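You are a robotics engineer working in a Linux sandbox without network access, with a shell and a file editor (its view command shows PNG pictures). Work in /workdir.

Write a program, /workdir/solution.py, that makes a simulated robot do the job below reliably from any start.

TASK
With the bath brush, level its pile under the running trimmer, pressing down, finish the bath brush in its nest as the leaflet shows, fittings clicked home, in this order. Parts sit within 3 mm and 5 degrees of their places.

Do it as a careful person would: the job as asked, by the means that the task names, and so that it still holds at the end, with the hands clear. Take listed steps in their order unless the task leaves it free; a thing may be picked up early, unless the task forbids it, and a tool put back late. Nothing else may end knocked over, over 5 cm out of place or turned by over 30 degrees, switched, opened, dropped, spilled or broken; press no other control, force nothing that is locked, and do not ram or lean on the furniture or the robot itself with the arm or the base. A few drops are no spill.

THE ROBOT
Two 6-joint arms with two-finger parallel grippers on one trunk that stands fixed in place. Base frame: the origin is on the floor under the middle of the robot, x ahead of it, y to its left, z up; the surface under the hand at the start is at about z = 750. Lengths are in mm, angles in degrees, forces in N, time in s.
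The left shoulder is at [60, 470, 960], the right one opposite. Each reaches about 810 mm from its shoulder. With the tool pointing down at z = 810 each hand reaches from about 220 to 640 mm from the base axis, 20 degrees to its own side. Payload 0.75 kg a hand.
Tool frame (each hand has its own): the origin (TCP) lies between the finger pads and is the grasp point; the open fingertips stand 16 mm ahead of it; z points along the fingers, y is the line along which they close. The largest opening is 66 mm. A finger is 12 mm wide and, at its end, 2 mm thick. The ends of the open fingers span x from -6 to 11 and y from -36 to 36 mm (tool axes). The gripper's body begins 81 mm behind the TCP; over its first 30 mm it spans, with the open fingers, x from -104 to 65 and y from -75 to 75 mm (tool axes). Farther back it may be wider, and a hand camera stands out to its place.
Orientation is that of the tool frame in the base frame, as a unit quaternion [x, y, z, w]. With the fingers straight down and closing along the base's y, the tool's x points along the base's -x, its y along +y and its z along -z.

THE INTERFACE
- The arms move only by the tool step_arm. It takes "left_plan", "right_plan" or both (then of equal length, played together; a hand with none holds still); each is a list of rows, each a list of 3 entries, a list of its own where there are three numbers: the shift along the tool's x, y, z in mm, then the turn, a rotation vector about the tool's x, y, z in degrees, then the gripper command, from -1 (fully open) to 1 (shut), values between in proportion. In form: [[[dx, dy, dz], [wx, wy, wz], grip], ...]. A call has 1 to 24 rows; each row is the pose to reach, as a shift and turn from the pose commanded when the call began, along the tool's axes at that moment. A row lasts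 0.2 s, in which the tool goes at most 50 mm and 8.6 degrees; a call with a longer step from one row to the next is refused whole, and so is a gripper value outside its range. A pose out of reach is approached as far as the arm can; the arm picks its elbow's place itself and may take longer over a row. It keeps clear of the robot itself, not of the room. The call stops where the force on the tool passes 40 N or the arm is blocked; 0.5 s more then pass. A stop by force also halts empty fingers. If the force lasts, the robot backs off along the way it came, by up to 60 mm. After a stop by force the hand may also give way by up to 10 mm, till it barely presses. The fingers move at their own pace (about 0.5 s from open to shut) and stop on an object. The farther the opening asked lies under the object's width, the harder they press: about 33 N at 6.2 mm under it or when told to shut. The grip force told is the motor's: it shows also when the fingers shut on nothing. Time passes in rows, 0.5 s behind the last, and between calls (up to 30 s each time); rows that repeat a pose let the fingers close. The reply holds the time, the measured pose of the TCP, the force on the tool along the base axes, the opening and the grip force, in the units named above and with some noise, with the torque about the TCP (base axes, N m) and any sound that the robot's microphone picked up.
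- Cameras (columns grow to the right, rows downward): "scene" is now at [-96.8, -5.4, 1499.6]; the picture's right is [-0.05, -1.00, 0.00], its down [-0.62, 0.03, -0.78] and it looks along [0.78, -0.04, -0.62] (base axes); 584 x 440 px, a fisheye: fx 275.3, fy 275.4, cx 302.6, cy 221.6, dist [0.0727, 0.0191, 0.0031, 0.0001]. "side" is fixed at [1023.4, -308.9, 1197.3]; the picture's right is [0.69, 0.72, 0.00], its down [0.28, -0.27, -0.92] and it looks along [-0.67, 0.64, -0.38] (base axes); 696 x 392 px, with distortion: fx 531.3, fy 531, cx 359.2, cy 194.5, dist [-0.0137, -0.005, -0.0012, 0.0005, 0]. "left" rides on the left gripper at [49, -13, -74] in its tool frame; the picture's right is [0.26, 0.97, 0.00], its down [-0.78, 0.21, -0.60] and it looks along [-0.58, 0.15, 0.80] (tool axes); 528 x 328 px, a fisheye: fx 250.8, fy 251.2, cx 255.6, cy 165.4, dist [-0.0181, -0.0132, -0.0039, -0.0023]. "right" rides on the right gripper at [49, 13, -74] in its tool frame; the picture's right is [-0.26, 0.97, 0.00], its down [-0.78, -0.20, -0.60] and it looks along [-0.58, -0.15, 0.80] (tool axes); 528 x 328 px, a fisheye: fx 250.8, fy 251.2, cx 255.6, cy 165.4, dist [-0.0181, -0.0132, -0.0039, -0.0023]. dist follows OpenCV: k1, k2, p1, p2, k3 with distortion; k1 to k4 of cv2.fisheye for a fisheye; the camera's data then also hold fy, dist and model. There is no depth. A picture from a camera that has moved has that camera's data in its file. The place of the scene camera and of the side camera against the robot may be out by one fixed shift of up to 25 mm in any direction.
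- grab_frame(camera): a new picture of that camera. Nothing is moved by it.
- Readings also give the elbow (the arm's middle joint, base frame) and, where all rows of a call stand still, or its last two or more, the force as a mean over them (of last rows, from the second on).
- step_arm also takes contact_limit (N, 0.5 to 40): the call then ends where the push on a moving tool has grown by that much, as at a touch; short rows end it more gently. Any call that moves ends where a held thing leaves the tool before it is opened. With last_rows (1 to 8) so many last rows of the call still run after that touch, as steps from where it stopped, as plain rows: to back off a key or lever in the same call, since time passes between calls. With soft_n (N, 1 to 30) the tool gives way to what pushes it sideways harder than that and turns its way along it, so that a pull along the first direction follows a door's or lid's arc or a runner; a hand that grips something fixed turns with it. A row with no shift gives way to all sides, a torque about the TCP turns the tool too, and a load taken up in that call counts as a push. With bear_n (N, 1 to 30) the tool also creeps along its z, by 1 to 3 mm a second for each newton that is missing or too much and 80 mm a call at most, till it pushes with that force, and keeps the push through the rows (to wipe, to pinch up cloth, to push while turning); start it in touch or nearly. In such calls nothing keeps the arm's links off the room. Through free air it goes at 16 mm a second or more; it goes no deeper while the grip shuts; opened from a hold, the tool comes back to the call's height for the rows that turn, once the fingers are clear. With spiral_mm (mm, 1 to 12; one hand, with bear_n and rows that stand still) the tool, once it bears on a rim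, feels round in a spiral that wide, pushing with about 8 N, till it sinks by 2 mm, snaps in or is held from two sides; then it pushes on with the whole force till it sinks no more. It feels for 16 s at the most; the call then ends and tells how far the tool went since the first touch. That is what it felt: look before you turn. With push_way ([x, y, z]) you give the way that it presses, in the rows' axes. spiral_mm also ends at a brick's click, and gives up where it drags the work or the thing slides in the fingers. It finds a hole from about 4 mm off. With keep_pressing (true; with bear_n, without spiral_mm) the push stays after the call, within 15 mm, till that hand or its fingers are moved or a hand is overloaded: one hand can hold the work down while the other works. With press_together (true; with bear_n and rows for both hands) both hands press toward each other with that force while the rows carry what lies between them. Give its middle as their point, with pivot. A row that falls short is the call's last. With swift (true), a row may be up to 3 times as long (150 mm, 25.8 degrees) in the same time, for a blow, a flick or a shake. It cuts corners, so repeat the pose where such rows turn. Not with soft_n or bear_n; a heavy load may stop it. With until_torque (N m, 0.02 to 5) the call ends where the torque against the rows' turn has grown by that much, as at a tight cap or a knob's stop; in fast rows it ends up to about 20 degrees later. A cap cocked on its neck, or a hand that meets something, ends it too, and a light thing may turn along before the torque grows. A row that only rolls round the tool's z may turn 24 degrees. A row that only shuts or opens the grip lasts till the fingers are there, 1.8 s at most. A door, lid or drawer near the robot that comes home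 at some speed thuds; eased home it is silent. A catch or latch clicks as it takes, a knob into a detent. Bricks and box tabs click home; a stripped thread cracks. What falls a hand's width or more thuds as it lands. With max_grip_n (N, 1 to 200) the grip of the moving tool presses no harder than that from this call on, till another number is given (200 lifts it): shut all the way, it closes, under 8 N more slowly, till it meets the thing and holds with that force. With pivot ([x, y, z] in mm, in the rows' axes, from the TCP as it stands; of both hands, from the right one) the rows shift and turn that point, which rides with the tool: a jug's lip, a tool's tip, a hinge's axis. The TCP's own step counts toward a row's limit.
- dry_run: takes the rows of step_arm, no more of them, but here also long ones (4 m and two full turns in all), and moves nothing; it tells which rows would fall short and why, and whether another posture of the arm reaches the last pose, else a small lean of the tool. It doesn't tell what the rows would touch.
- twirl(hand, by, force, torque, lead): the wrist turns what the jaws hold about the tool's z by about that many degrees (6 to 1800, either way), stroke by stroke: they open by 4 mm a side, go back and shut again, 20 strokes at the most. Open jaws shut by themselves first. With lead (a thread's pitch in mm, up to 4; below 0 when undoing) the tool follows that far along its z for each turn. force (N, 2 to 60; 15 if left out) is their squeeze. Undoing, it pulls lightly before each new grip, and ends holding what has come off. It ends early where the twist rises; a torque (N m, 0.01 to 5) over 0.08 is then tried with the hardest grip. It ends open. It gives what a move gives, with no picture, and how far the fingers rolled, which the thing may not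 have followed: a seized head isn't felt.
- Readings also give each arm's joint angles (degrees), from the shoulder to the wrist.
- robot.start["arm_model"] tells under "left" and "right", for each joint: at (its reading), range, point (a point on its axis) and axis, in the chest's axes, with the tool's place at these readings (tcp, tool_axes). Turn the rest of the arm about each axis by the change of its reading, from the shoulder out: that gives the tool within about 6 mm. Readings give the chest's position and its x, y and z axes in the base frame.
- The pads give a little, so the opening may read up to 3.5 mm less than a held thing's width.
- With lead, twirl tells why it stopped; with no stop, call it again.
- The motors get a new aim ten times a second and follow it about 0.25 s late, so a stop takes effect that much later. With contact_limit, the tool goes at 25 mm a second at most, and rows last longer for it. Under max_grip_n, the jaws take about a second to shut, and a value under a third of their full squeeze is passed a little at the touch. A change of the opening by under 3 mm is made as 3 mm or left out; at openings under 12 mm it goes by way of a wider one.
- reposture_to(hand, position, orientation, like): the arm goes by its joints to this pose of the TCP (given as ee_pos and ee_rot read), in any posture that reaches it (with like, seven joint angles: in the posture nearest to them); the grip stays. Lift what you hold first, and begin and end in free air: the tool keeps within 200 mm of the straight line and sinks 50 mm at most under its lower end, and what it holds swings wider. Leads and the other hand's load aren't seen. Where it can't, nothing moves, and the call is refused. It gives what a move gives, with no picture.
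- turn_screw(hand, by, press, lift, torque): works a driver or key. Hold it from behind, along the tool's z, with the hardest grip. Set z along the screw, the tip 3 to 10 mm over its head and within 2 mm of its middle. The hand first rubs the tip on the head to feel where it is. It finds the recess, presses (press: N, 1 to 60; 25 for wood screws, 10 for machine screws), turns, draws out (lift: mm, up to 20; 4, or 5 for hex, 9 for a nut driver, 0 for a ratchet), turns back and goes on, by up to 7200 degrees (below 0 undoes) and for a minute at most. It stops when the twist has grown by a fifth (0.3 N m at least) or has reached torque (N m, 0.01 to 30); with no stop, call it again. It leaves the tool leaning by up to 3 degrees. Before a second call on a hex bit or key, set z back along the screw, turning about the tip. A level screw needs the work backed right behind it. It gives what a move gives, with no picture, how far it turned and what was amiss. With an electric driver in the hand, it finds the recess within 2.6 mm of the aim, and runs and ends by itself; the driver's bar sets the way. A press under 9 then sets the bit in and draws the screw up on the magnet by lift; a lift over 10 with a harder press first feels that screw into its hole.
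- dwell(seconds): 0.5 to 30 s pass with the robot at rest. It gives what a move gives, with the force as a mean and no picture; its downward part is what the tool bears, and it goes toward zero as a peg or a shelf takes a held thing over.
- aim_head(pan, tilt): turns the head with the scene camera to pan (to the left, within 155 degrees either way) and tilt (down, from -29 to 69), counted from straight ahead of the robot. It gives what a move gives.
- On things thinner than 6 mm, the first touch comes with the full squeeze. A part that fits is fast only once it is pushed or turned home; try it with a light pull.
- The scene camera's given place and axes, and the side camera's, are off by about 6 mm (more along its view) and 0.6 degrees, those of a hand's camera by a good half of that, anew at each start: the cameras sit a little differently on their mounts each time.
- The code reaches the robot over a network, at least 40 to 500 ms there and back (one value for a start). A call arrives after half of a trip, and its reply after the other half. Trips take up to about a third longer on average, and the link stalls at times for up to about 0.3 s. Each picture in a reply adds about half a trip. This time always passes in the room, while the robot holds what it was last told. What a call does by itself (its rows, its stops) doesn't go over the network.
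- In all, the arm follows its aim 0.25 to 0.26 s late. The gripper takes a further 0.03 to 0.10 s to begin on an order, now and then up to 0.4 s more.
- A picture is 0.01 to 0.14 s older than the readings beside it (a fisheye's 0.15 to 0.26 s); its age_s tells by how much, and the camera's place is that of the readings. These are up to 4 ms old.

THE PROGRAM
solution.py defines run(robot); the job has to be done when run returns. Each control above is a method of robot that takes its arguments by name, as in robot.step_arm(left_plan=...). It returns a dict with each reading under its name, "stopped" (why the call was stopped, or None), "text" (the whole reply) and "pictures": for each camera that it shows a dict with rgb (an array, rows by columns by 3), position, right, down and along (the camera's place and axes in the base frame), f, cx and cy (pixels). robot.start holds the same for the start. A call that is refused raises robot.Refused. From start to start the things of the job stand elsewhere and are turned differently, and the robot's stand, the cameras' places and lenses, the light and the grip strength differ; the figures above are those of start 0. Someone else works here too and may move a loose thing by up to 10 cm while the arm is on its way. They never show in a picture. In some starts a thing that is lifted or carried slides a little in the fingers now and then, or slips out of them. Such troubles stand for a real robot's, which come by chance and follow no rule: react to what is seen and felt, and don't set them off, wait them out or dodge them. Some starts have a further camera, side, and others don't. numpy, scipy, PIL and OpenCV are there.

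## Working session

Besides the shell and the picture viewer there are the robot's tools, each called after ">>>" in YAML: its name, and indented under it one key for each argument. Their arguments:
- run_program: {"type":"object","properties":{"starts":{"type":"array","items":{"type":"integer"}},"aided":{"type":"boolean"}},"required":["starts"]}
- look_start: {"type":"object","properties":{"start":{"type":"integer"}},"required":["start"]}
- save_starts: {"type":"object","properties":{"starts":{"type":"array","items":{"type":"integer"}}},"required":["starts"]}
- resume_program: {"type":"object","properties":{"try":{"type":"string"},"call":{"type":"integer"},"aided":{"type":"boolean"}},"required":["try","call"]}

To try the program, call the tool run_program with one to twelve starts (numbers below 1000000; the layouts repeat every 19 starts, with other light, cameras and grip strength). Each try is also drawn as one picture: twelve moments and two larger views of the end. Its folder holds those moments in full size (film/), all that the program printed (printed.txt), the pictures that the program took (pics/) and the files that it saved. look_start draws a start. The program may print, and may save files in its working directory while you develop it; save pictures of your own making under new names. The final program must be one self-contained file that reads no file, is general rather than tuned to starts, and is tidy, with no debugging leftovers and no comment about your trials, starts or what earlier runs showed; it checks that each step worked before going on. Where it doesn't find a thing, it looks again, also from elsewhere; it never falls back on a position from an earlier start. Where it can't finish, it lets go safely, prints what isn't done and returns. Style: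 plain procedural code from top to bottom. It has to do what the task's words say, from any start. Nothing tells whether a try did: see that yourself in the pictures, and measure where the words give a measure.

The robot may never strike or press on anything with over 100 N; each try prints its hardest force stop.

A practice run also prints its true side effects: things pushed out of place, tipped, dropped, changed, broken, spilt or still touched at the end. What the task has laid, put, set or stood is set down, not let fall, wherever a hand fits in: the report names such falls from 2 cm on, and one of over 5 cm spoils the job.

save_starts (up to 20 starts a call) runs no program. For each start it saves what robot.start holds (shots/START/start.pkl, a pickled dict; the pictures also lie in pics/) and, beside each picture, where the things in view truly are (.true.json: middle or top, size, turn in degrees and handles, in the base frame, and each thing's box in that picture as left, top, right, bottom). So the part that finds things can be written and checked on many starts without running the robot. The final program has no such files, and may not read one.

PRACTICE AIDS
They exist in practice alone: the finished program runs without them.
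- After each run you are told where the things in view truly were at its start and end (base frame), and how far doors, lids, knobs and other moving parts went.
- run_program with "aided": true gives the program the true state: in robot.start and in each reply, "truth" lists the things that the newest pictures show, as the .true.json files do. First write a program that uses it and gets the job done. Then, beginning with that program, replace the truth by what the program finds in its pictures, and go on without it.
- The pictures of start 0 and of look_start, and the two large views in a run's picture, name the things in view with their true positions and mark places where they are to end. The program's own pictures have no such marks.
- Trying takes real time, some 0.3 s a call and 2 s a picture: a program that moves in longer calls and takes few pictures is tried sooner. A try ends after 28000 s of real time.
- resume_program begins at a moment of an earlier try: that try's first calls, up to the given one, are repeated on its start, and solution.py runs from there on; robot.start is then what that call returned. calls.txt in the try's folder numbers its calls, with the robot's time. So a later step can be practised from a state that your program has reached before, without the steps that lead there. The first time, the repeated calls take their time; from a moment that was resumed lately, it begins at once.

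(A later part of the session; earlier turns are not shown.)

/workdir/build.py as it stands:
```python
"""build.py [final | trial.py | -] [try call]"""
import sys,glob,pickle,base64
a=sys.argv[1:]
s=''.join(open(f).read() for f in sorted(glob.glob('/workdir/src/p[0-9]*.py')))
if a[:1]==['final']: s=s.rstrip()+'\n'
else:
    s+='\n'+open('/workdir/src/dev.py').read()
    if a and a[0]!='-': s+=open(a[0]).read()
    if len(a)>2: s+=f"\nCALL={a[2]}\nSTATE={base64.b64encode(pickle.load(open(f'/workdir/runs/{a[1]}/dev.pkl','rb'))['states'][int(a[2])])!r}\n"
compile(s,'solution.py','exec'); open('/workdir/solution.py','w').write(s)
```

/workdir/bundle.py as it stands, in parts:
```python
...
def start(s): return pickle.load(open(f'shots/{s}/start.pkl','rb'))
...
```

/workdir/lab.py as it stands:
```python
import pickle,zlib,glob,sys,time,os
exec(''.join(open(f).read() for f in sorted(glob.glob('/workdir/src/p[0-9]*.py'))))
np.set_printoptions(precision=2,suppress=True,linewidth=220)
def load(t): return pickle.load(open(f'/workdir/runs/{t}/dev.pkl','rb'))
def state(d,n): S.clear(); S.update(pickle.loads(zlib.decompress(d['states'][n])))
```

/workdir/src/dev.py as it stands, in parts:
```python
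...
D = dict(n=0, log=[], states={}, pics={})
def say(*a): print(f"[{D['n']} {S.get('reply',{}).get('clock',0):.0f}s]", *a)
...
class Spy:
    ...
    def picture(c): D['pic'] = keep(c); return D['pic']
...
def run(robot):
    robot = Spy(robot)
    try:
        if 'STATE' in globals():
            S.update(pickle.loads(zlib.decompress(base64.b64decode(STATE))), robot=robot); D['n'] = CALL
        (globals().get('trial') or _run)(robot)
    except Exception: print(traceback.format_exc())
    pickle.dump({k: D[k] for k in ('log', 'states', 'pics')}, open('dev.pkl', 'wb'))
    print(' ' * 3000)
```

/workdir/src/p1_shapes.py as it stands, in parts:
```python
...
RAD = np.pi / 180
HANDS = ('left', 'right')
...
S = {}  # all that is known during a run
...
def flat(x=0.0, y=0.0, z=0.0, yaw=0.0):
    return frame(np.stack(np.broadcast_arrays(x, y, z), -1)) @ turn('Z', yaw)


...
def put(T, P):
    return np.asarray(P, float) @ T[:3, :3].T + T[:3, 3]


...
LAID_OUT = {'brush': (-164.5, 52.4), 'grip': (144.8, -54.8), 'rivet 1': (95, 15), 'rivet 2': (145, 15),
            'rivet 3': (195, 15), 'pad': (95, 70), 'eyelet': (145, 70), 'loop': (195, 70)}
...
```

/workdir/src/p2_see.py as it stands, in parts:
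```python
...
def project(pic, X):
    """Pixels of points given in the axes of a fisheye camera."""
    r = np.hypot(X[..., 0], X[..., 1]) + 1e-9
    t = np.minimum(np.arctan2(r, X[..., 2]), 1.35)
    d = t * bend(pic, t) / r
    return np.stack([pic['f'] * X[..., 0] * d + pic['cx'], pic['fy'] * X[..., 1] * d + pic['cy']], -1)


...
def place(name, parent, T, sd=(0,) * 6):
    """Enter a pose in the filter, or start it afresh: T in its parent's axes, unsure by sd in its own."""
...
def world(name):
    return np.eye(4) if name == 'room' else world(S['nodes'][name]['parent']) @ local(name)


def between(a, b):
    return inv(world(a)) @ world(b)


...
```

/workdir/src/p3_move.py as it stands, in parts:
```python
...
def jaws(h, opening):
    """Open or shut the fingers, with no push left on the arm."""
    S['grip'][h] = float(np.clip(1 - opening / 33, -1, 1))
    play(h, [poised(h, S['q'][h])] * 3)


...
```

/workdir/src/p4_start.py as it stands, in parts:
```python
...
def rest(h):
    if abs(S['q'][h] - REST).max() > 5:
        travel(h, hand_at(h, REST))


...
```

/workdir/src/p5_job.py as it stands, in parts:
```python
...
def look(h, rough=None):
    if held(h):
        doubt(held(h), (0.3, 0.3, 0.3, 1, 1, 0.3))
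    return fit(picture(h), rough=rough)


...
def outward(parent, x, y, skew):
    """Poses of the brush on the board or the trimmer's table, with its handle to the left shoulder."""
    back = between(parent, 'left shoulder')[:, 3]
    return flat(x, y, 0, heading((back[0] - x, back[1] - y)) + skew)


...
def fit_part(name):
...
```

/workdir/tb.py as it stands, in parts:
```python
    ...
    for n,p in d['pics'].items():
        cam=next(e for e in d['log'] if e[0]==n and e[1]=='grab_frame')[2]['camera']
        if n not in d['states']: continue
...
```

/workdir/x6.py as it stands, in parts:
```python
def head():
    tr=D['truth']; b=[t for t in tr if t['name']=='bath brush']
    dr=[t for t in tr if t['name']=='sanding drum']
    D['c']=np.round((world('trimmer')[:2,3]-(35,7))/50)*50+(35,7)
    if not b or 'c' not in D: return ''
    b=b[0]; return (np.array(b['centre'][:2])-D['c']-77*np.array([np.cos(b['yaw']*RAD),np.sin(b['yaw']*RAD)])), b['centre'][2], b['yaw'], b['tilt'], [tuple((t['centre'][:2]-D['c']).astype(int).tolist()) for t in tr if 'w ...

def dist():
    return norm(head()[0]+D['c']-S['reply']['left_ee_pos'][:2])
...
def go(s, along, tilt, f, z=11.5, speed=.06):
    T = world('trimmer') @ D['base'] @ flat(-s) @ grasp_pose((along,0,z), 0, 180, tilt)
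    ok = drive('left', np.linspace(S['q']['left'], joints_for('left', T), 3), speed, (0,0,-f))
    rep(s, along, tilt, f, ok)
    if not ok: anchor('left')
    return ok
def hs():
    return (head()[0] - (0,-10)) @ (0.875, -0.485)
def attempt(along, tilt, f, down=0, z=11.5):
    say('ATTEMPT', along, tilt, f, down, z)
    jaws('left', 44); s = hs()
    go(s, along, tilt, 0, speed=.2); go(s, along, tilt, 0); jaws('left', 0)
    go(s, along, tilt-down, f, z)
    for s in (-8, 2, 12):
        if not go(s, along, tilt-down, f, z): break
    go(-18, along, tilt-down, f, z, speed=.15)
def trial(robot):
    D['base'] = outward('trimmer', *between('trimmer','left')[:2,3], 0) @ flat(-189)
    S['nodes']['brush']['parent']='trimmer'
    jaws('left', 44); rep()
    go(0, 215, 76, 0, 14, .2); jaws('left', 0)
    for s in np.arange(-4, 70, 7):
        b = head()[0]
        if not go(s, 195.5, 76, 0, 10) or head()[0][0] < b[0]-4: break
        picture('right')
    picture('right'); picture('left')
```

View /tmp/m.jpg

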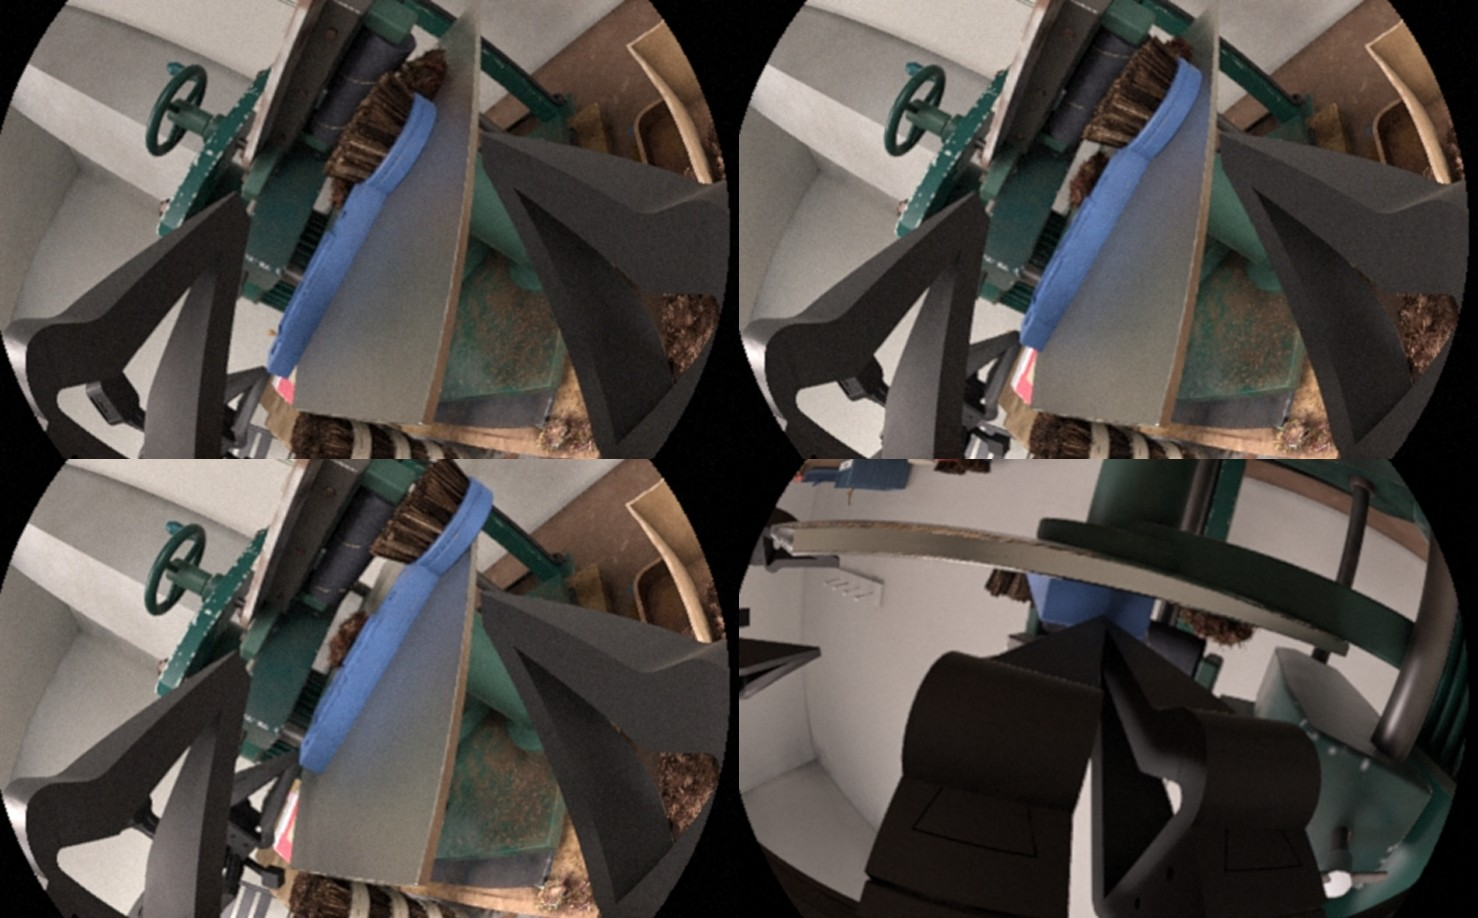

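```bash
cd /workdir && python - <<'EOF'
s=open('x6.py').read()
s=s[:s.index('def hs')]+'''def hs():
    return (head()[0] - D['h0']) @ (0.875, -0.485)
def attempt(along, tilt, f, down=0, speed=.06, z=11.5):
    say('ATTEMPT', along, tilt, f, down, speed)
    jaws('left', 42); s = hs()
    go(s, along, tilt, 0, z-1, speed=.2); go(s, along, tilt, 0, z-1); jaws('left', 0)
    go(s, along, tilt-down, f, z); d = dist()
    for s in (26, -2, 26, -2):
        go(s, along, tilt-down, f, z, speed)
        if s < 0 and dist() < d - 4: break
def trial(robot):
    D['base'] = outward('trimmer', *between('trimmer','left')[:2,3], 0) @ flat(-189); D['h0'] = head()[0]
    S['nodes']['brush']['parent']='trimmer'
    attempt(189, 78, 5, 4)
    attempt(189, 78, 12)
    attempt(189, 78, 5, 0, .4)
    attempt(189, 78, 5)
    attempt(172, 78, 5)
'''
open('x6.py','w').write(s)
EOF
python build.py x6.py 021_start2 84
```

```text
(no output)
```

>>> resume_program:
  try: "021_start2"
  call: 84
  aided: true

```text
start 2: the program ran to its end; ended at 134 s after 0 calls; force stops 0; side effects: bath brush is still touched; picture: runs/032_start2/film.png
truly, at the start (base frame, mm): bath brush middle [417.0, 127.0, 789.0], turned -91.0 degrees; work board middle [363.0, 40.0, 762.0], turned -91.0 degrees; wooden grip middle [304.0, -104.0, 771.0], turned -91.0 degrees; brass rivet middle [375.0, -55.0, 780.0], turned -91.0 degrees; brass rivet middle [374.0, -105.0, 780.0], turned -91.0 degrees; brass rivet middle [373.0, -155.0, 780.0], turned -91.0 degrees; red thumb pad middle [430.0, -57.0, 776.0], turned -91.0 degrees; steel eyelet middle [429.0, -106.0, 777.0], turned -91.0 degrees; white hanging loop middle [428.0, -157.0, 784.0], turned -91.0 degrees; rough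 brush middle [596.0, 181.0, 911.0], turned 60.0 degrees; rough brush middle [594.0, 180.0, 865.0], turned 10.0 degrees; rough brush middle [592.0, 179.0, 819.0], turned -40.0 degrees; rough brush middle [575.0, 57.0, 773.0], turned 8.0 degrees; rough brush middle [589.0, 178.0, 773.0], turned -90.0 degrees; fibre wad middle [543.0, -63.0, 754.0]; fibre wad middle [581.0, -22.0, 755.0]
truly, at the end (base frame, mm): bath brush middle [802.0, 73.0, 1013.0], turned 151.0 degrees; work board middle [363.0, 40.0, 762.0], turned -91.0 degrees; wooden grip middle [304.0, -104.0, 771.0], turned -91.0 degrees; brass rivet middle [375.0, -55.0, 780.0], turned -91.0 degrees; brass rivet middle [374.0, -105.0, 780.0], turned -91.0 degrees; brass rivet middle [373.0, -155.0, 780.0], turned -91.0 degrees; red thumb pad middle [430.0, -57.0, 776.0], turned -91.0 degrees; steel eyelet middle [429.0, -106.0, 777.0], turned -91.0 degrees; white hanging loop middle [428.0, -157.0, 784.0], turned -91.0 degrees; clamp screw middle [722.0, 213.0, 1052.0], turned to 180.0 degrees (shut 0.0, open 180.0); rough brush middle [596.0, 181.0, 911.0], turned 60.0 degrees; dark fibre wad middle [846.0, 129.0, 1000.0]; rough brush middle [594.0, 180.0, 865.0], turned 10.0 degrees; trimmer head middle [893.0, 151.0, 1062.0], slid to -0.0 (shut -6.0, open 10.0); sanding drum middle [885.0, 57.0, 1044.0], turned to 405744.0 degrees (shut 0.0, open 360.0); rough brush middle [592.0, 179.0, 819.0], turned -40.0 degrees
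truly, parts that move: clamp screw turns from 0 (shut) to 180 (open) degrees: 180 at the start, 180 to 180 on the way, 180 at the end; trimmer head slides from -6 (shut) to 10 (open) mm: -0 at the start, -0 to -0 on the way, -0 at the end; sanding drum turns from 0 (shut) to 360 (open) degrees: 405456 at the start, 405456 to 405744 on the way, 405744 at the end
```

```bash
cd /workdir && grep -v "drive\|jaws" runs/032*/printed.txt | cut -c1-140 | sed 's/array//'
```

```text
Traceback (most recent call last):
  File "solution.py", line 1264, in run
    (globals().get('trial') or _run)(robot)
    ~~~~~~~~~~~~~~~~~~~~~~~~~~~~~~~~^^^^^^^
  File "solution.py", line 1296, in trial
    D['base'] = outward('trimmer', *between('trimmer','left')[:2,3], 0) @ flat(-189); D['h0'] = head()[0]
                                                                                                ~~~~^^
  File "solution.py", line 1269, in head
    tr=D['truth']; b=[t for t in tr if t['name']=='bath brush']
       ~^^^^^^^^^
KeyError: 'truth'

                                                                                                                                            
```

```bash
cd /workdir && python - <<'EOF'
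s=open('src/dev.py').read()
s=s.replace("    robot = Spy(robot)\n","    robot = Spy(robot); D['truth'] = robot.start.get('truth', [])\n")
open('src/dev.py','w').write(s)
s=open('x6.py').read()
s=s.replace("def trial(robot):\n","def trial(robot):\n    picture('right')\n")
open('x6.py','w').write(s)
EOF
python build.py x6.py 021_start2 84
```

```text
(no output)
```

>>> resume_program:
  try: "021_start2"
  call: 84
  aided: true

```text
start 2: the program ran to its end; ended at 296 s after 62 calls; force stops 0; side effects: bath brush is still touched; picture: runs/033_start2/film.png
truly, at the start (base frame, mm): bath brush middle [417.0, 127.0, 789.0], turned -91.0 degrees; work board middle [363.0, 40.0, 762.0], turned -91.0 degrees; wooden grip middle [304.0, -104.0, 771.0], turned -91.0 degrees; brass rivet middle [375.0, -55.0, 780.0], turned -91.0 degrees; brass rivet middle [374.0, -105.0, 780.0], turned -91.0 degrees; brass rivet middle [373.0, -155.0, 780.0], turned -91.0 degrees; red thumb pad middle [430.0, -57.0, 776.0], turned -91.0 degrees; steel eyelet middle [429.0, -106.0, 777.0], turned -91.0 degrees; white hanging loop middle [428.0, -157.0, 784.0], turned -91.0 degrees; rough brush middle [596.0, 181.0, 911.0], turned 60.0 degrees; rough brush middle [594.0, 180.0, 865.0], turned 10.0 degrees; rough brush middle [592.0, 179.0, 819.0], turned -40.0 degrees; rough brush middle [575.0, 57.0, 773.0], turned 8.0 degrees; rough brush middle [589.0, 178.0, 773.0], turned -90.0 degrees; fibre wad middle [543.0, -63.0, 754.0]; fibre wad middle [581.0, -22.0, 755.0]
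truly, at the end (base frame, mm): bath brush middle [801.0, 77.0, 1013.0], turned 152.0 degrees; work board middle [363.0, 40.0, 762.0], turned -91.0 degrees; wooden grip middle [304.0, -104.0, 771.0], turned -91.0 degrees; brass rivet middle [375.0, -55.0, 780.0], turned -91.0 degrees; brass rivet middle [374.0, -105.0, 780.0], turned -91.0 degrees; brass rivet middle [373.0, -155.0, 780.0], turned -91.0 degrees; red thumb pad middle [430.0, -57.0, 776.0], turned -91.0 degrees; steel eyelet middle [429.0, -106.0, 777.0], turned -91.0 degrees; white hanging loop middle [428.0, -157.0, 784.0], turned -91.0 degrees; clamp screw middle [722.0, 213.0, 1052.0], turned to 180.0 degrees (shut 0.0, open 180.0); dark fibre wad middle [846.0, 129.0, 1000.0]; rough brush middle [596.0, 181.0, 911.0], turned 60.0 degrees; rough brush middle [594.0, 180.0, 865.0], turned 10.0 degrees; trimmer head middle [893.0, 151.0, 1062.0], slid to -0.1 (shut -6.0, open 10.0); sanding drum middle [885.0, 57.0, 1044.0], turned to 872851.4 degrees (shut 0.0, open 360.0); rough brush middle [592.0, 179.0, 819.0], turned -40.0 degrees
truly, parts that move: clamp screw turns from 0 (shut) to 180 (open) degrees: 180 at the start, 180 to 180 on the way, 180 at the end; trimmer head slides from -6 (shut) to 10 (open) mm: -0 at the start, -0.1 to -0 on the way, -0.1 at the end; sanding drum turns from 0 (shut) to 360 (open) degrees: 405456 at the start, 405456 to 872851 on the way, 872851 at the end
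```

```bash
cd /workdir && grep -v "drive\|jaws" runs/033*/printed.txt | cut -c1-140 | sed 's/array//'
```

```text
[85 133s] ATTEMPT 189 78 5 4 0.06
[87 136s] HEAD 0.0 189 78 0 True (([-15.7, -21.3]), 1013.0, 151.0, 0) d 202.1 z 1002.0 [ 9 -4 -1] 42.6 77.7
[88 138s] HEAD 0.0 189 78 0 True (([-15.7, -21.3]), 1013.0, 151.0, 0) d 201.8 z 1003.5 [ 6 -4 -2] 42.6 78.0
[90 144s] HEAD 0.0 189 74 5 True (([-20.3, -24.5]), 1013.0, 150.0, 0) d 199.7 z 1004.1 [1 0 0] 33.4 73.2
[92 150s] HEAD 26 189 74 5 True (([ -4.7, -42.8]), 1013.0, 148.0, 0) d 196.8 z 1003.2 [-11   6   6] 33.8 73.0
[94 157s] HEAD -2 189 74 5 True (([-25.3, -22.5]), 1013.0, 150.0, 0) d 197.1 z 1003.0 [10 -5  4] 33.8 73.0
[96 164s] HEAD 26 189 74 5 True (([  1.3, -32.3]), 1013.0, 151.0, 0) d 196.6 z 1003.1 [-12   4   5] 33.4 72.9
[98 171s] HEAD -2 189 74 5 True (([-23.7, -19.3]), 1013.0, 151.0, 0) d 197.0 z 1002.8 [11 -8  5] 33.4 73.1
[98 171s] ATTEMPT 189 78 12 0 0.06
[100 174s] HEAD -7.97 189 78 0 True (([-23.7, -19.3]), 1013.0, 151.0, 0) d 202.1 z 999.2 [10 -4 -3] 41.4 77.5
[101 176s] HEAD -7.97 189 78 0 True (([-23.7, -19.3]), 1013.0, 151.0, 0) d 202.0 z 1001.2 [ 0 -2 -5] 41.4 77.6
[103 180s] HEAD -7.97 189 78 12 True (([-24.7, -17.3]), 1013.0, 151.0, 0) d 202.8 z 1002.1 [-3  2  8] 33.4 75.6
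[105 187s] HEAD 26 189 78 12 True (([  6.3, -33.3]), 1013.0, 151.0, 0) d 202.2 z 1000.2 [-8  5 13] 33.4 75.9
[107 193s] HEAD -2 189 78 12 True (([-18. , -17.1]), 1013.0, 152.0, 0) d 203.0 z 1000.0 [ 8 -5 12] 33.4 75.6
[109 200s] HEAD 26 189 78 12 True (([  6. , -31.1]), 1013.0, 152.0, 0) d 201.6 z 999.0 [-8  4 13] 33.4 75.6
[111 207s] HEAD -2 189 78 12 True (([-18. , -16.1]), 1013.0, 152.0, 0) d 202.8 z 998.9 [10 -5 10] 33.4 75.3
[111 207s] ATTEMPT 189 78 5 0 0.4
[113 210s] HEAD -4.576708455506951 189 78 0 True (([-18. , -16.1]), 1013.0, 152.0, 0) d 202.5 z 1001.0 [12 -4 -2] 42.6 77.6
[114 212s] HEAD -4.576708455506951 189 78 0 True (([-18. , -16.1]), 1013.0, 152.0, 0) d 202.2 z 1002.9 [ 2 -1 -3] 42.6 78.0
[116 215s] HEAD -4.576708455506951 189 78 5 True (([-19. , -15.1]), 1013.0, 152.0, 0) d 201.6 z 1003.5 [0 2 2] 33.4 77.1
[117 217s] HEAD 26 189 78 5 True (([  7. , -31.1]), 1013.0, 152.0, 0) d 201.6 z 1003.6 [-11   7   4] 33.4 76.7
[118 219s] HEAD -2 189 78 5 True (([-17. , -16.1]), 1013.0, 152.0, 0) d 201.9 z 1003.4 [10 -4  4] 33.4 77.3
[119 221s] HEAD 26 189 78 5 True (([  6. , -32.1]), 1013.0, 152.0, 0) d 201.1 z 1003.8 [-11   6   4] 33.4 76.9
[120 224s] HEAD -2 189 78 5 True (([-17. , -16.1]), 1013.0, 152.0, 0) d 201.6 z 1003.4 [ 9 -5  4] 33.4 77.1
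[120 224s] ATTEMPT 189 78 5 0 0.06
[122 226s] HEAD -4.091708455506952 189 78 0 True (([-18. , -17.1]), 1013.0, 152.0, 0) d 202.4 z 1002.5 [10 -8 -1] 42.6 78.0
[123 228s] HEAD -4.091708455506952 189 78 0 True (([-18. , -17.1]), 1013.0, 152.0, 0) d 202.2 z 1002.8 [-1  2 -4] 42.6 77.8
[125 231s] HEAD -4.091708455506952 189 78 5 True (([-18. , -16.1]), 1013.0, 152.0, 0) d 202.6 z 1003.2 [-1  0  1] 33.4 77.1
[127 238s] HEAD 26 189 78 5 True (([  5.3, -34.3]), 1013.0, 151.0, 0) d 201.8 z 1003.2 [-9  8  4] 33.4 76.7
[129 245s] HEAD -2 189 78 5 True (([-16. , -15.1]), 1013.0, 152.0, 0) d 202.0 z 1002.9 [ 8 -6  4] 33.4 76.9
[131 251s] HEAD 26 189 78 5 True (([  7. , -31.1]), 1013.0, 152.0, 0) d 201.9 z 1002.9 [-11   5   5] 33.4 77.2
[133 258s] HEAD -2 189 78 5 True (([-16. , -17.1]), 1013.0, 152.0, 0) d 202.9 z 1002.8 [ 8 -7  3] 33.4 77.0
[133 258s] ATTEMPT 172 78 5 0 0.06
[135 261s] HEAD -2.8267084555069513 172 78 0 True (([-16. , -16.1]), 1013.0, 152.0, 0) d 185.0 z 1008.2 [-10   7  -1] 42.6 78.0
[136 263s] HEAD -2.8267084555069513 172 78 0 True (([-16. , -16.1]), 1013.0, 152.0, 0) d 185.5 z 1005.9 [-1 -1  4] 42.6 78.2
[138 266s] HEAD -2.8267084555069513 172 78 5 True (([-16. , -16.1]), 1013.0, 152.0, 0) d 185.2 z 1005.9 [-7  3  5] 33.8 77.6
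[140 273s] HEAD 26 172 78 5 True (([  8. , -30.1]), 1013.0, 152.0, 0) d 184.1 z 1005.8 [-13   6   5] 33.4 77.2
[142 280s] HEAD -2 172 78 5 True (([-17. , -19.1]), 1013.0, 152.0, 0) d 185.5 z 1005.4 [10 -6  4] 33.4 77.6
[144 288s] HEAD 26 172 78 5 True (([  7. , -32.1]), 1013.0, 152.0, 0) d 184.4 z 1005.5 [-13   6   5] 33.4 77.1
[146 296s] HEAD -2 172 78 5 True (([-16. , -17.1]), 1013.0, 152.0, 0) d 185.4 z 1005.1 [11 -5  5] 33.4 77.3
                                                                                                                                            
```

```bash
cd /workdir && cat > pile.py <<'EOF'
"""pile.py run calls... : upright zoom on the brush's head"""
exec(open('lab.py').read())
from PIL import Image
ims=[]
for a in sys.argv[1:]:
    if '_' in a: d=load(a); continue
    n=int(a); state(d,n if n in d['states'] else n-1); p=dict(d['pics'][n]); p['dist']=[float(k) for k in p['dist']]
    cam=[e[2]['camera'] for e in d['log'] if e[0]==n and e[1]=='grab_frame'][0]+' camera'
    C=world(cam); c=put(world('brush'),(0,0,25)); w=c-C[:3,3]; w/=norm(w); r=np.cross(w,(0,0,1)); r/=norm(r); u=np.cross(r,w)
    x,y=np.meshgrid(np.linspace(-75,75,480),np.linspace(55,-55,352))
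    uv=project(p,put(inv(C),c+x[...,None]*r+y[...,None]*u))
    im=cv2.remap(np.array(p['rgb']),np.float32(uv),None,cv2.INTER_CUBIC); im=(255*(im/255.)**0.65).astype(np.uint8)
    cv2.putText(im,str(n),(5,20),0,.7,(255,255,0),2); ims.append(im)
while len(ims)%3: ims.append(ims[0]*0)
Image.fromarray(np.vstack([np.hstack(ims[i:i+3]) for i in range(0,len(ims),3)])).save('/tmp/m.jpg',quality=90)
EOF
python pile.py 020_start9 68 58 39 86 93 108
```

```text
(no output)
```

View /tmp/m.jpg

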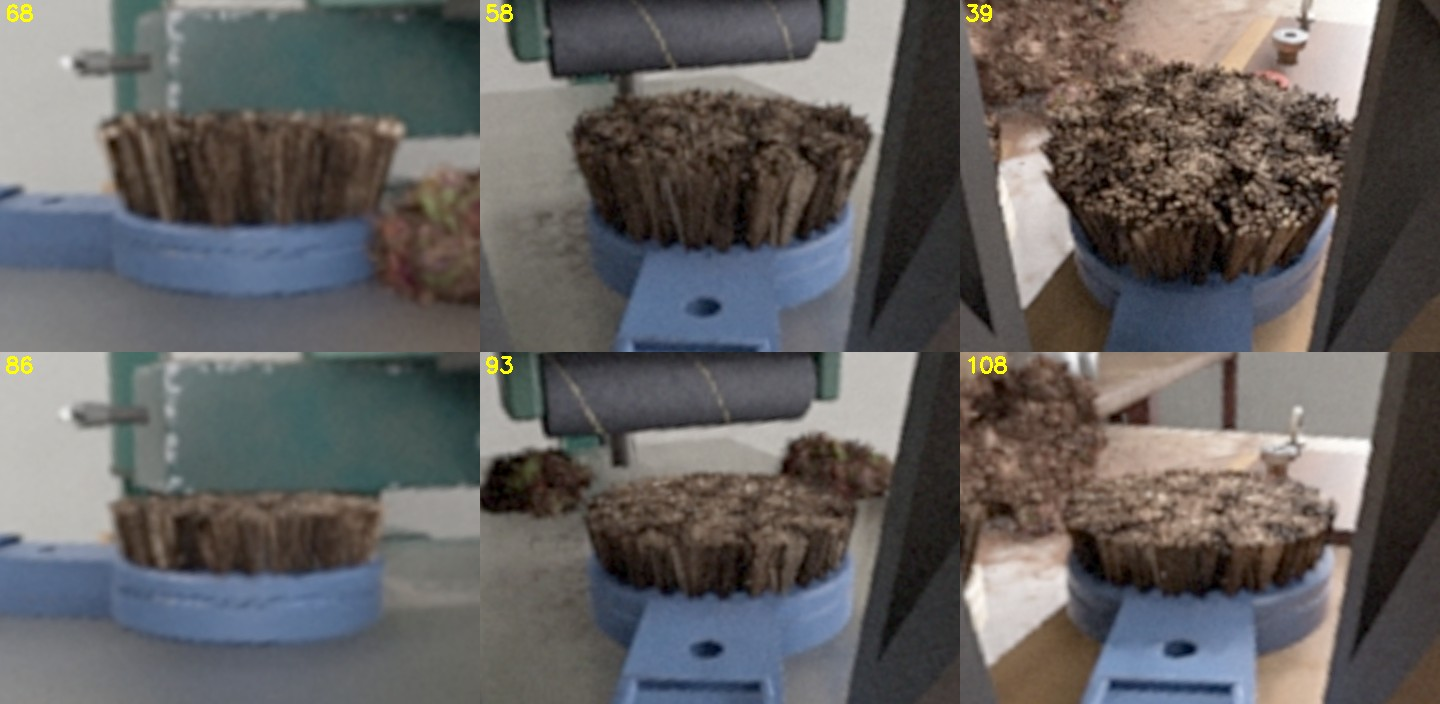

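```bash
cd /workdir && cat > x7.py <<'EOF'
EOF
python - <<'EOF'
s=open('/workdir/x6.py').read()
s=s[:s.index('def trial')]+'''def trial(robot):
    picture('right')
    D['base'] = outward('trimmer', *between('trimmer','left')[:2,3], 0) @ flat(-172); D['h0'] = head()[0]
    place('brush','left', inv(world('left'))@world('trimmer')@D['base'], (1,)*6)
    go(-60,172,78,1,speed=.2)
    picture('right')
'''
open('/workdir/x7.py','w').write(s)
EOF
python - <<'EOF'
import pickle
d=pickle.load(open('/workdir/runs/033_start2/dev.pkl','rb')); print(max(d['states']))
EOF
python build.py x7.py 033_start2 142
```

```text
145
```

>>> resume_program:
  try: "033_start2"
  call: 142
  aided: true

```text
start 2: the program ran to its end; ended at 285 s after 3 calls; force stops 0; side effects: bath brush is still touched; picture: runs/034_start2/film.png
truly, at the start (base frame, mm): bath brush middle [417.0, 127.0, 789.0], turned -91.0 degrees; work board middle [363.0, 40.0, 762.0], turned -91.0 degrees; wooden grip middle [304.0, -104.0, 771.0], turned -91.0 degrees; brass rivet middle [375.0, -55.0, 780.0], turned -91.0 degrees; brass rivet middle [374.0, -105.0, 780.0], turned -91.0 degrees; brass rivet middle [373.0, -155.0, 780.0], turned -91.0 degrees; red thumb pad middle [430.0, -57.0, 776.0], turned -91.0 degrees; steel eyelet middle [429.0, -106.0, 777.0], turned -91.0 degrees; white hanging loop middle [428.0, -157.0, 784.0], turned -91.0 degrees; rough brush middle [596.0, 181.0, 911.0], turned 60.0 degrees; rough brush middle [594.0, 180.0, 865.0], turned 10.0 degrees; rough brush middle [592.0, 179.0, 819.0], turned -40.0 degrees; rough brush middle [575.0, 57.0, 773.0], turned 8.0 degrees; rough brush middle [589.0, 178.0, 773.0], turned -90.0 degrees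; fibre wad middle [543.0, -63.0, 754.0]; fibre wad middle [581.0, -22.0, 755.0]
truly, at the end (base frame, mm): bath brush middle [746.0, 101.0, 1013.0], turned 152.0 degrees; work board middle [363.0, 40.0, 762.0], turned -91.0 degrees; wooden grip middle [304.0, -104.0, 771.0], turned -91.0 degrees; brass rivet middle [375.0, -55.0, 780.0], turned -91.0 degrees; brass rivet middle [374.0, -105.0, 780.0], turned -91.0 degrees; brass rivet middle [373.0, -155.0, 780.0], turned -91.0 degrees; red thumb pad middle [430.0, -57.0, 776.0], turned -91.0 degrees; steel eyelet middle [429.0, -106.0, 777.0], turned -91.0 degrees; white hanging loop middle [428.0, -157.0, 784.0], turned -91.0 degrees; clamp screw middle [722.0, 213.0, 1052.0], turned to 180.0 degrees (shut 0.0, open 180.0); rough brush middle [596.0, 181.0, 911.0], turned 60.0 degrees; rough brush middle [594.0, 180.0, 865.0], turned 10.0 degrees; dark fibre wad middle [846.0, 129.0, 1000.0]; rough brush middle [592.0, 179.0, 819.0], turned -40.0 degrees; sanding drum middle [885.0, 57.0, 1044.0], turned to 842208.2 degrees (shut 0.0, open 360.0); rough brush middle [589.0, 178.0, 773.0], turned -90.0 degrees
truly, parts that move: clamp screw turns from 0 (shut) to 180 (open) degrees: 180 at the start, 180 to 180 on the way, 180 at the end; trimmer head slides from -6 (shut) to 10 (open) mm: -0 at the start, -0 to -0 on the way, -0 at the end; sanding drum turns from 0 (shut) to 360 (open) degrees: 410150 at the start, 410150 to 842208 on the way, 842208 at the end
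```

```bash
cd /workdir && cut -c1-150 runs/034*/printed.txt | head; python pile.py 020_start2 73 93 102 031_start2 102 034_start2 143 145
```

```text
[144 285s] drive l [ 664  142 1003] miss [ 1.   1.2 -0.6] F [10 -5 -2] w 33.4 q [ 28  31  85  -3 -13   2] push [ 0  0 -1]
[144 285s] HEAD -60 172 78 1 True (array([-71. ,   7.9]), 1013.0, 152.0, 0) d 185.6 z 1005.1 [10 -5 -2] 33.4 78.1
                                                                                                                                                      
```

View /tmp/m.jpg

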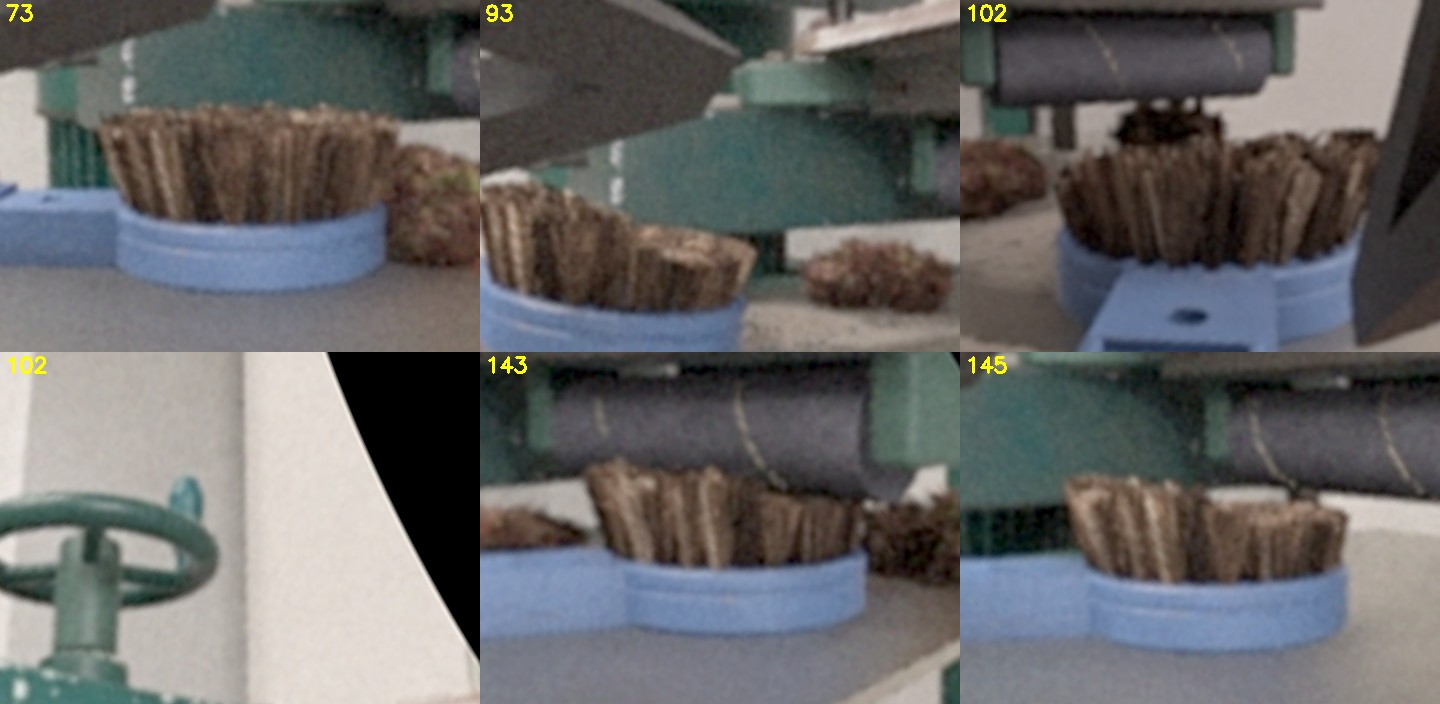

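```bash
cd /workdir && cat > mk6.py <<'EOF'
import sys
s=open('/workdir/x6.py').read()
s=s[:s.index('def attempt')]+'''def trial(robot):
    picture('right')
    D['base'] = outward('trimmer', *between('trimmer','left')[:2,3], 0) @ flat(-189); D['h0'] = head()[0]
    S['nodes']['brush']['parent']='trimmer'
    along, tilt, f, speed, steps = %s
    if along != 189:
        jaws('left', 42); go(0, along, tilt, 0, 10.5, speed=.2); go(0, along, tilt, 0, 10.5); jaws('left', 0)
    go(-4, along, tilt, f)
    for s in steps:
        go(s, along, tilt, f, speed=speed)
''' % sys.argv[1]
open('/workdir/x7.py','w').write(s)
EOF
python mk6.py "189,78,12,.06,(4,10,16,22,28,36)"; python build.py x7.py 021_start2 84
```

```text
(no output)
```

>>> resume_program:
  try: "021_start2"
  call: 84
  aided: true

```text
start 2: the program ran to its end; ended at 150 s after 8 calls; force stops 0; side effects: bath brush is still touched; picture: runs/035_start2/film.png
truly, at the start (base frame, mm): bath brush middle [417.0, 127.0, 789.0], turned -91.0 degrees; work board middle [363.0, 40.0, 762.0], turned -91.0 degrees; wooden grip middle [304.0, -104.0, 771.0], turned -91.0 degrees; brass rivet middle [375.0, -55.0, 780.0], turned -91.0 degrees; brass rivet middle [374.0, -105.0, 780.0], turned -91.0 degrees; brass rivet middle [373.0, -155.0, 780.0], turned -91.0 degrees; red thumb pad middle [430.0, -57.0, 776.0], turned -91.0 degrees; steel eyelet middle [429.0, -106.0, 777.0], turned -91.0 degrees; white hanging loop middle [428.0, -157.0, 784.0], turned -91.0 degrees; rough brush middle [596.0, 181.0, 911.0], turned 60.0 degrees; rough brush middle [594.0, 180.0, 865.0], turned 10.0 degrees; rough brush middle [592.0, 179.0, 819.0], turned -40.0 degrees; rough brush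 middle [575.0, 57.0, 773.0], turned 8.0 degrees; rough brush middle [589.0, 178.0, 773.0], turned -90.0 degrees; fibre wad middle [543.0, -63.0, 754.0]; fibre wad middle [581.0, -22.0, 755.0]
truly, at the end (base frame, mm): bath brush middle [822.0, 56.0, 1013.0], turned 149.0 degrees; work board middle [363.0, 40.0, 762.0], turned -91.0 degrees; wooden grip middle [304.0, -104.0, 771.0], turned -91.0 degrees; brass rivet middle [375.0, -55.0, 780.0], turned -91.0 degrees; brass rivet middle [374.0, -105.0, 780.0], turned -91.0 degrees; brass rivet middle [373.0, -155.0, 780.0], turned -91.0 degrees; red thumb pad middle [430.0, -57.0, 776.0], turned -91.0 degrees; steel eyelet middle [429.0, -106.0, 777.0], turned -91.0 degrees; white hanging loop middle [428.0, -157.0, 784.0], turned -91.0 degrees; clamp screw middle [722.0, 213.0, 1052.0], turned to 180.0 degrees (shut 0.0, open 180.0); dark fibre wad middle [846.0, 129.0, 1000.0]; rough brush middle [596.0, 181.0, 911.0], turned 60.0 degrees; sanding drum middle [885.0, 57.0, 1044.0], turned to 453955.0 degrees (shut 0.0, open 360.0); trimmer head middle [893.0, 151.0, 1062.0], slid to -0.0 (shut -6.0, open 10.0); rough brush middle [594.0, 180.0, 865.0], turned 10.0 degrees; rough brush middle [592.0, 179.0, 819.0], turned -40.0 degrees
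truly, parts that move: clamp screw turns from 0 (shut) to 180 (open) degrees: 180 at the start, 180 to 180 on the way, 180 at the end; trimmer head slides from -6 (shut) to 10 (open) mm: -0 at the start, -0 to -0 on the way, -0 at the end; sanding drum turns from 0 (shut) to 360 (open) degrees: 405456 at the start, 405456 to 453955 on the way, 453955 at the end
```

```bash
cd /workdir && grep -v "drive\|jaws" runs/035*/printed.txt | cut -c1-140 | sed 's/array//'; python mk6.py "189,78,6,.5,(-20,30,36)"; python build.py x7.py 021_start2 84
```

```text
[86 136s] HEAD -4 189 78 12 True (([-20.7, -16.3]), 1013.0, 151.0, 0) d 201.9 z 1003.9 [ 9 -4 13] 33.4 76.0
[87 138s] HEAD 4 189 78 12 True (([-15.3, -23.5]), 1013.0, 150.0, 0) d 200.5 z 1002.3 [-8  4 12] 33.4 76.1
[88 140s] HEAD 10 189 78 12 True (([-11.3, -26.5]), 1013.0, 150.0, 0) d 199.6 z 1002.4 [-8  3 13] 33.4 76.1
[89 143s] HEAD 16 189 78 12 True (([-11.4, -40.9]), 1013.0, 147.0, 0) d 201.0 z 1001.9 [-8  3 13] 33.4 75.9
[90 145s] HEAD 22 189 78 12 True (([ -7.4, -43.9]), 1013.0, 147.0, 0) d 200.2 z 1001.0 [-9  3 13] 33.8 75.7
[91 147s] HEAD 28 189 78 12 True (([ -0.7, -43.8]), 1013.0, 148.0, 0) d 199.4 z 1000.5 [-7  4 13] 33.8 75.7
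[92 150s] HEAD 36 189 78 12 True (([  3. , -40.7]), 1013.0, 149.0, 0) d 193.8 z 997.5 [-11   4  11] 33.8 75.4
                                                                                                                                            
```

>>> resume_program:
  try: "021_start2"
  call: 84
  aided: true

```text
start 2: the program ran to its end; ended at 142 s after 5 calls; force stops 0; side effects: bath brush is still touched; picture: runs/036_start2/film.png
truly, at the start (base frame, mm): bath brush middle [417.0, 127.0, 789.0], turned -91.0 degrees; work board middle [363.0, 40.0, 762.0], turned -91.0 degrees; wooden grip middle [304.0, -104.0, 771.0], turned -91.0 degrees; brass rivet middle [375.0, -55.0, 780.0], turned -91.0 degrees; brass rivet middle [374.0, -105.0, 780.0], turned -91.0 degrees; brass rivet middle [373.0, -155.0, 780.0], turned -91.0 degrees; red thumb pad middle [430.0, -57.0, 776.0], turned -91.0 degrees; steel eyelet middle [429.0, -106.0, 777.0], turned -91.0 degrees; white hanging loop middle [428.0, -157.0, 784.0], turned -91.0 degrees; rough brush middle [596.0, 181.0, 911.0], turned 60.0 degrees; rough brush middle [594.0, 180.0, 865.0], turned 10.0 degrees; rough brush middle [592.0, 179.0, 819.0], turned -40.0 degrees; rough brush middle [575.0, 57.0, 773.0], turned 8.0 degrees; rough brush middle [589.0, 178.0, 773.0], turned -90.0 degrees; fibre wad middle [543.0, -63.0, 754.0]; fibre wad middle [581.0, -22.0, 755.0]
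truly, at the end (base frame, mm): bath brush middle [811.0, 53.0, 1013.0], turned 148.0 degrees; work board middle [363.0, 40.0, 762.0], turned -91.0 degrees; wooden grip middle [304.0, -104.0, 771.0], turned -91.0 degrees; brass rivet middle [375.0, -55.0, 780.0], turned -91.0 degrees; brass rivet middle [374.0, -105.0, 780.0], turned -91.0 degrees; brass rivet middle [373.0, -155.0, 780.0], turned -91.0 degrees; red thumb pad middle [430.0, -57.0, 776.0], turned -91.0 degrees; steel eyelet middle [429.0, -106.0, 777.0], turned -91.0 degrees; white hanging loop middle [428.0, -157.0, 784.0], turned -91.0 degrees; clamp screw middle [722.0, 213.0, 1052.0], turned to 180.0 degrees (shut 0.0, open 180.0); dark fibre wad middle [846.0, 129.0, 1000.0]; rough brush middle [596.0, 181.0, 911.0], turned 60.0 degrees; sanding drum middle [885.0, 57.0, 1044.0], turned to 429244.3 degrees (shut 0.0, open 360.0); trimmer head middle [893.0, 151.0, 1062.0], slid to -0.0 (shut -6.0, open 10.0); rough brush middle [594.0, 180.0, 865.0], turned 10.0 degrees; rough brush middle [592.0, 179.0, 819.0], turned -40.0 degrees
truly, parts that move: clamp screw turns from 0 (shut) to 180 (open) degrees: 180 at the start, 180 to 180 on the way, 180 at the end; trimmer head slides from -6 (shut) to 10 (open) mm: -0 at the start, -0 to -0 on the way, -0 at the end; sanding drum turns from 0 (shut) to 360 (open) degrees: 405456 at the start, 405456 to 429244 on the way, 429244 at the end
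```

```bash
cd /workdir && grep -v "drive\|jaws" runs/036*/printed.txt | cut -c1-140 | sed 's/array//'
```

```text
[86 136s] HEAD -4 189 78 6 True (([-19.7, -18.3]), 1013.0, 151.0, 0) d 202.5 z 1003.6 [ 9 -5  6] 33.4 77.0
[87 138s] HEAD -20 189 78 6 True (([-33.7, -10.3]), 1013.0, 151.0, 0) d 202.8 z 1003.4 [ 9 -6  5] 33.4 76.9
[88 140s] HEAD 30 189 78 6 True (([-10. , -39.7]), 1013.0, 149.0, 0) d 186.3 z 1000.7 [-10   6   6] 33.8 76.6
[89 142s] HEAD 36 189 78 6 True (([ -8.7, -44.8]), 1013.0, 148.0, 0) d 184.1 z 999.8 [-12   4   5] 33.8 76.6
                                                                                                                                            
```

```bash
cd /workdir && cat > wad.py <<'EOF'
exec(open('lab.py').read())
for run in sys.argv[1:]:
    d=load(run); print(run)
    c=next(np.array(t['centre'][:2]) for e in d['log'] if e[1]!='drive' for t in e[3].get('truth',[]) if t['name']=='sanding drum')
    last=None
    for e in d['log']:
        if e[1]!='drive':
            r=e[3]; B=[t for t in r.get('truth',[]) if t['name']=='bath brush']
            if not B or B[0]['centre'][2]<1000: continue
            B=B[0]; hd=np.array(B['centre'][:2])-c-77*np.array([np.cos(B['yaw']*RAD),np.sin(B['yaw']*RAD)])
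            w=sorted(tuple((np.array(t['centre'])-[*c,990]).astype(int).tolist()) for t in r['truth'] if 'wad' in t['name'] and t['centre'][2]>950)
            if w!=last: print(' ',e[0],hd.round(),w)
            last=w
EOF
python wad.py 020_start2 021_start2 024_start2 029_start2 033_start2 035_start2 020_start9 020_start5
```

```text
020_start2
  51 [-215.   69.] [(-143, 35, 11)]
  57 [-131.   25.] [(-71, 0, 11), (-39, 72, 10)]
  59 [-130.   24.] [(-70, 0, 11), (-39, 72, 10)]
  60 [-129.   24.] [(-69, -1, 11), (-39, 72, 10)]
  61 [-129.   24.] [(-68, -1, 11), (-39, 72, 10)]
  64 [-129.   24.] []
  71 [-129.   24.] [(-68, -1, 11)]
  74 [-55. -21.] [(-39, 72, 10), (9, -33, 11)]
  76 [-52. -16.] [(-39, 72, 10), (11, -33, 11)]
  77 [-32. -24.] [(-39, 72, 10)]
  81 [-9.  7.] [(-39, 73, 10)]
  82 [-9.  9.] [(-38, 75, 10)]
  86 [-20.  10.] [(-39, 78, 10)]
  87 [-56. -30.] [(-40, 78, 10)]
  91 [-160.   40.] []
  96 [-162.   38.] [(52, -44, 11)]
  99 [-162.   38.] [(-40, 78, 10)]
021_start2
  77 [-44. -20.] [(-39, 72, 10), (19, -36, 11)]
  78 [-39. -20.] [(-39, 72, 10)]
024_start2
  95 [ -8. -20.] [(-39, 72, 10)]
  111 [ 12. -17.] [(-39, 72, 10), (66, -53, 11)]
  112 [ 15. -16.] [(-39, 72, 10), (68, -54, 11)]
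  114 [ 17. -16.] [(-39, 72, 10), (69, -55, 11)]
  116 [ 19. -16.] [(-39, 72, 10), (70, -55, 11)]
  119 [ 21. -15.] [(-39, 72, 10), (72, -56, 11)]
  121 [ 22. -15.] [(-39, 72, 10), (73, -56, 11)]
  122 [ 22. -15.] [(-39, 72, 10), (73, -57, 11)]
029_start2
  85 [-16. -21.] [(-39, 72, 10)]
033_start2
  85 [-16. -21.] [(-39, 72, 10)]
035_start2
  85 [-16. -21.] [(-39, 72, 10)]
020_start9
  48 [-216.   66.] [(-149, 28, 11)]
  53 [-131.   30.] [(-81, -15, 11), (-37, 31, 10)]
  55 [-130.   28.] [(-80, -16, 11), (-37, 31, 10)]
  61 [-131.   28.] [(-80, -16, 11)]
  66 [-130.   28.] [(-80, -16, 11), (-37, 31, 10)]
  69 [-57.  -4.] [(-30, -66, 11), (-12, 37, 10)]
  70 [-58.   2.] [(-30, -66, 11), (-11, 41, 10)]
  71 [-36.  -6.] [(-26, -72, 11), (-1, 45, 10)]
  72 [-10.  -3.] [(-25, -73, 11), (9, 56, 10)]
  73 [ 6. -3.] [(-25, -73, 11), (11, 59, 10)]
  74 [21. -1.] [(-25, -73, 11), (13, 61, 10)]
  75 [32. -5.] [(-25, -73, 11), (14, 61, 10)]
  79 [23.  9.] [(-25, -73, 11), (11, 70, 10)]
  80 [7. 1.] [(-25, -73, 11), (10, 70, 10)]
  85 [-132.   27.] [(-25, -73, 11)]
  91 [-132.   27.] []
  92 [-132.   27.] [(10, 70, 10)]
  100 [-469. -243.] []
020_start5
  34 [-575.   18.] []
  51 [-200.   61.] [(-121, 46, 11)]
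  57 [-107.   44.] [(-47, 16, 11)]
  59 [-107.   43.] [(-46, 16, 11)]
  64 [-108.   41.] []
  71 [-108.   42.] [(-46, 16, 11), (-30, -43, 10)]
  73 [-56.   7.] [(-12, -50, 10)]
  75 [-31.  10.] [(-8, -56, 10)]
  76 [-14.   7.] [(-15, -75, 10)]
```

```bash
cd /workdir
cat > w2.py <<'EOF'
import numpy as np,sys
from numpy.linalg import norm
np.set_printoptions(precision=0,suppress=True,linewidth=200)
L={0:(935,207),1:(835,107),2:(885,57),5:(935,7),9:(835,157),17:(885,7)}
def sim(path,lay,err,kap=.33):
    a=np.radians(-2); sh=np.array([[np.cos(a),-np.sin(a)],[np.sin(a),np.cos(a)]])@(np.array([60,470.])-L[lay])
    W=np.array([[-148,31.],[-37,31.]]); path=np.array(path,float)+err
    P=np.vstack([np.linspace(p,q,int(norm(q-p))+2)[:-1] for p,q in zip(path,path[1:])])
    for p0,p in zip(P,P[1:]):
        u=(sh-p)/norm(sh-p)
        for w in W:
            t=np.clip((w-p)@u,0,230)
            for c,r in ((p,66),(p+t*u,42)):
                d=norm(w-c)
                if d<r:
                    n=(w-c)/d; tt=np.array([-n[1],n[0]])
                    w+=n*(r-d)+tt*np.clip(kap*(p-p0)@tt,-.9*(r-d),.9*(r-d))
    return W
path=eval(sys.argv[1])
for lay in (0,2,17):
    print(lay,*[sim(path,lay,e).ravel() for e in ((0,0),(4,8),(-4,-8),(-7,-14))])
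EOF
python w2.py "[(-250,66),(-135,64),(-108,42),(-108,0),(-62,-30),(-30,-20),(0,-4),(20,10),(36,24),(0,0),(-60,0),(-110,10)]"; python w2.py "[(-250,66),(-135,64),(-112,45),(-125,12),(-62,-24),(-30,-16),(0,-4),(20,10),(36,24),(0,0),(-60,0),(-125,12)]"
```

```text
0 [-39. -92.  -4.  80.] [-78. -85.  28.  97.] [ 27. -70. -11.  73.] [ 91. -14. -15.  68.]
2 [-39. -92.   4.  87.] [-78. -85.  28.  97.] [ 27. -70.  -2.  80.] [ 91. -14.  -6.  75.]
17 [-39. -92.   7.  88.] [-78. -85.  28.  97.] [ 27. -70.   1.  82.] [ 91. -14.  -2.  77.]
0 [-36. -86.  12.  85.] [-74. -80.  43.  98.] [ 45. -58.  -8.  72.] [ 89.  38. -13.  67.]
2 [-36. -86.  12.  85.] [-74. -80.  43.  98.] [ 45. -58.   0.  79.] [89. 38. -4. 74.]
17 [-36. -86.  12.  85.] [-74. -80.  43.  98.] [ 45. -58.   3.  81.] [89. 38. -1. 76.]
```

```bash
cd /workdir && cat > x8.py <<'EOF'
def trial(robot):
    look('left')
    for name in list(LAID_OUT)[1:]:
        fit_part(name)
    for h in HANDS: rest(h)
EOF
python build.py x8.py 020_start9 124
```

```text
(no output)
```

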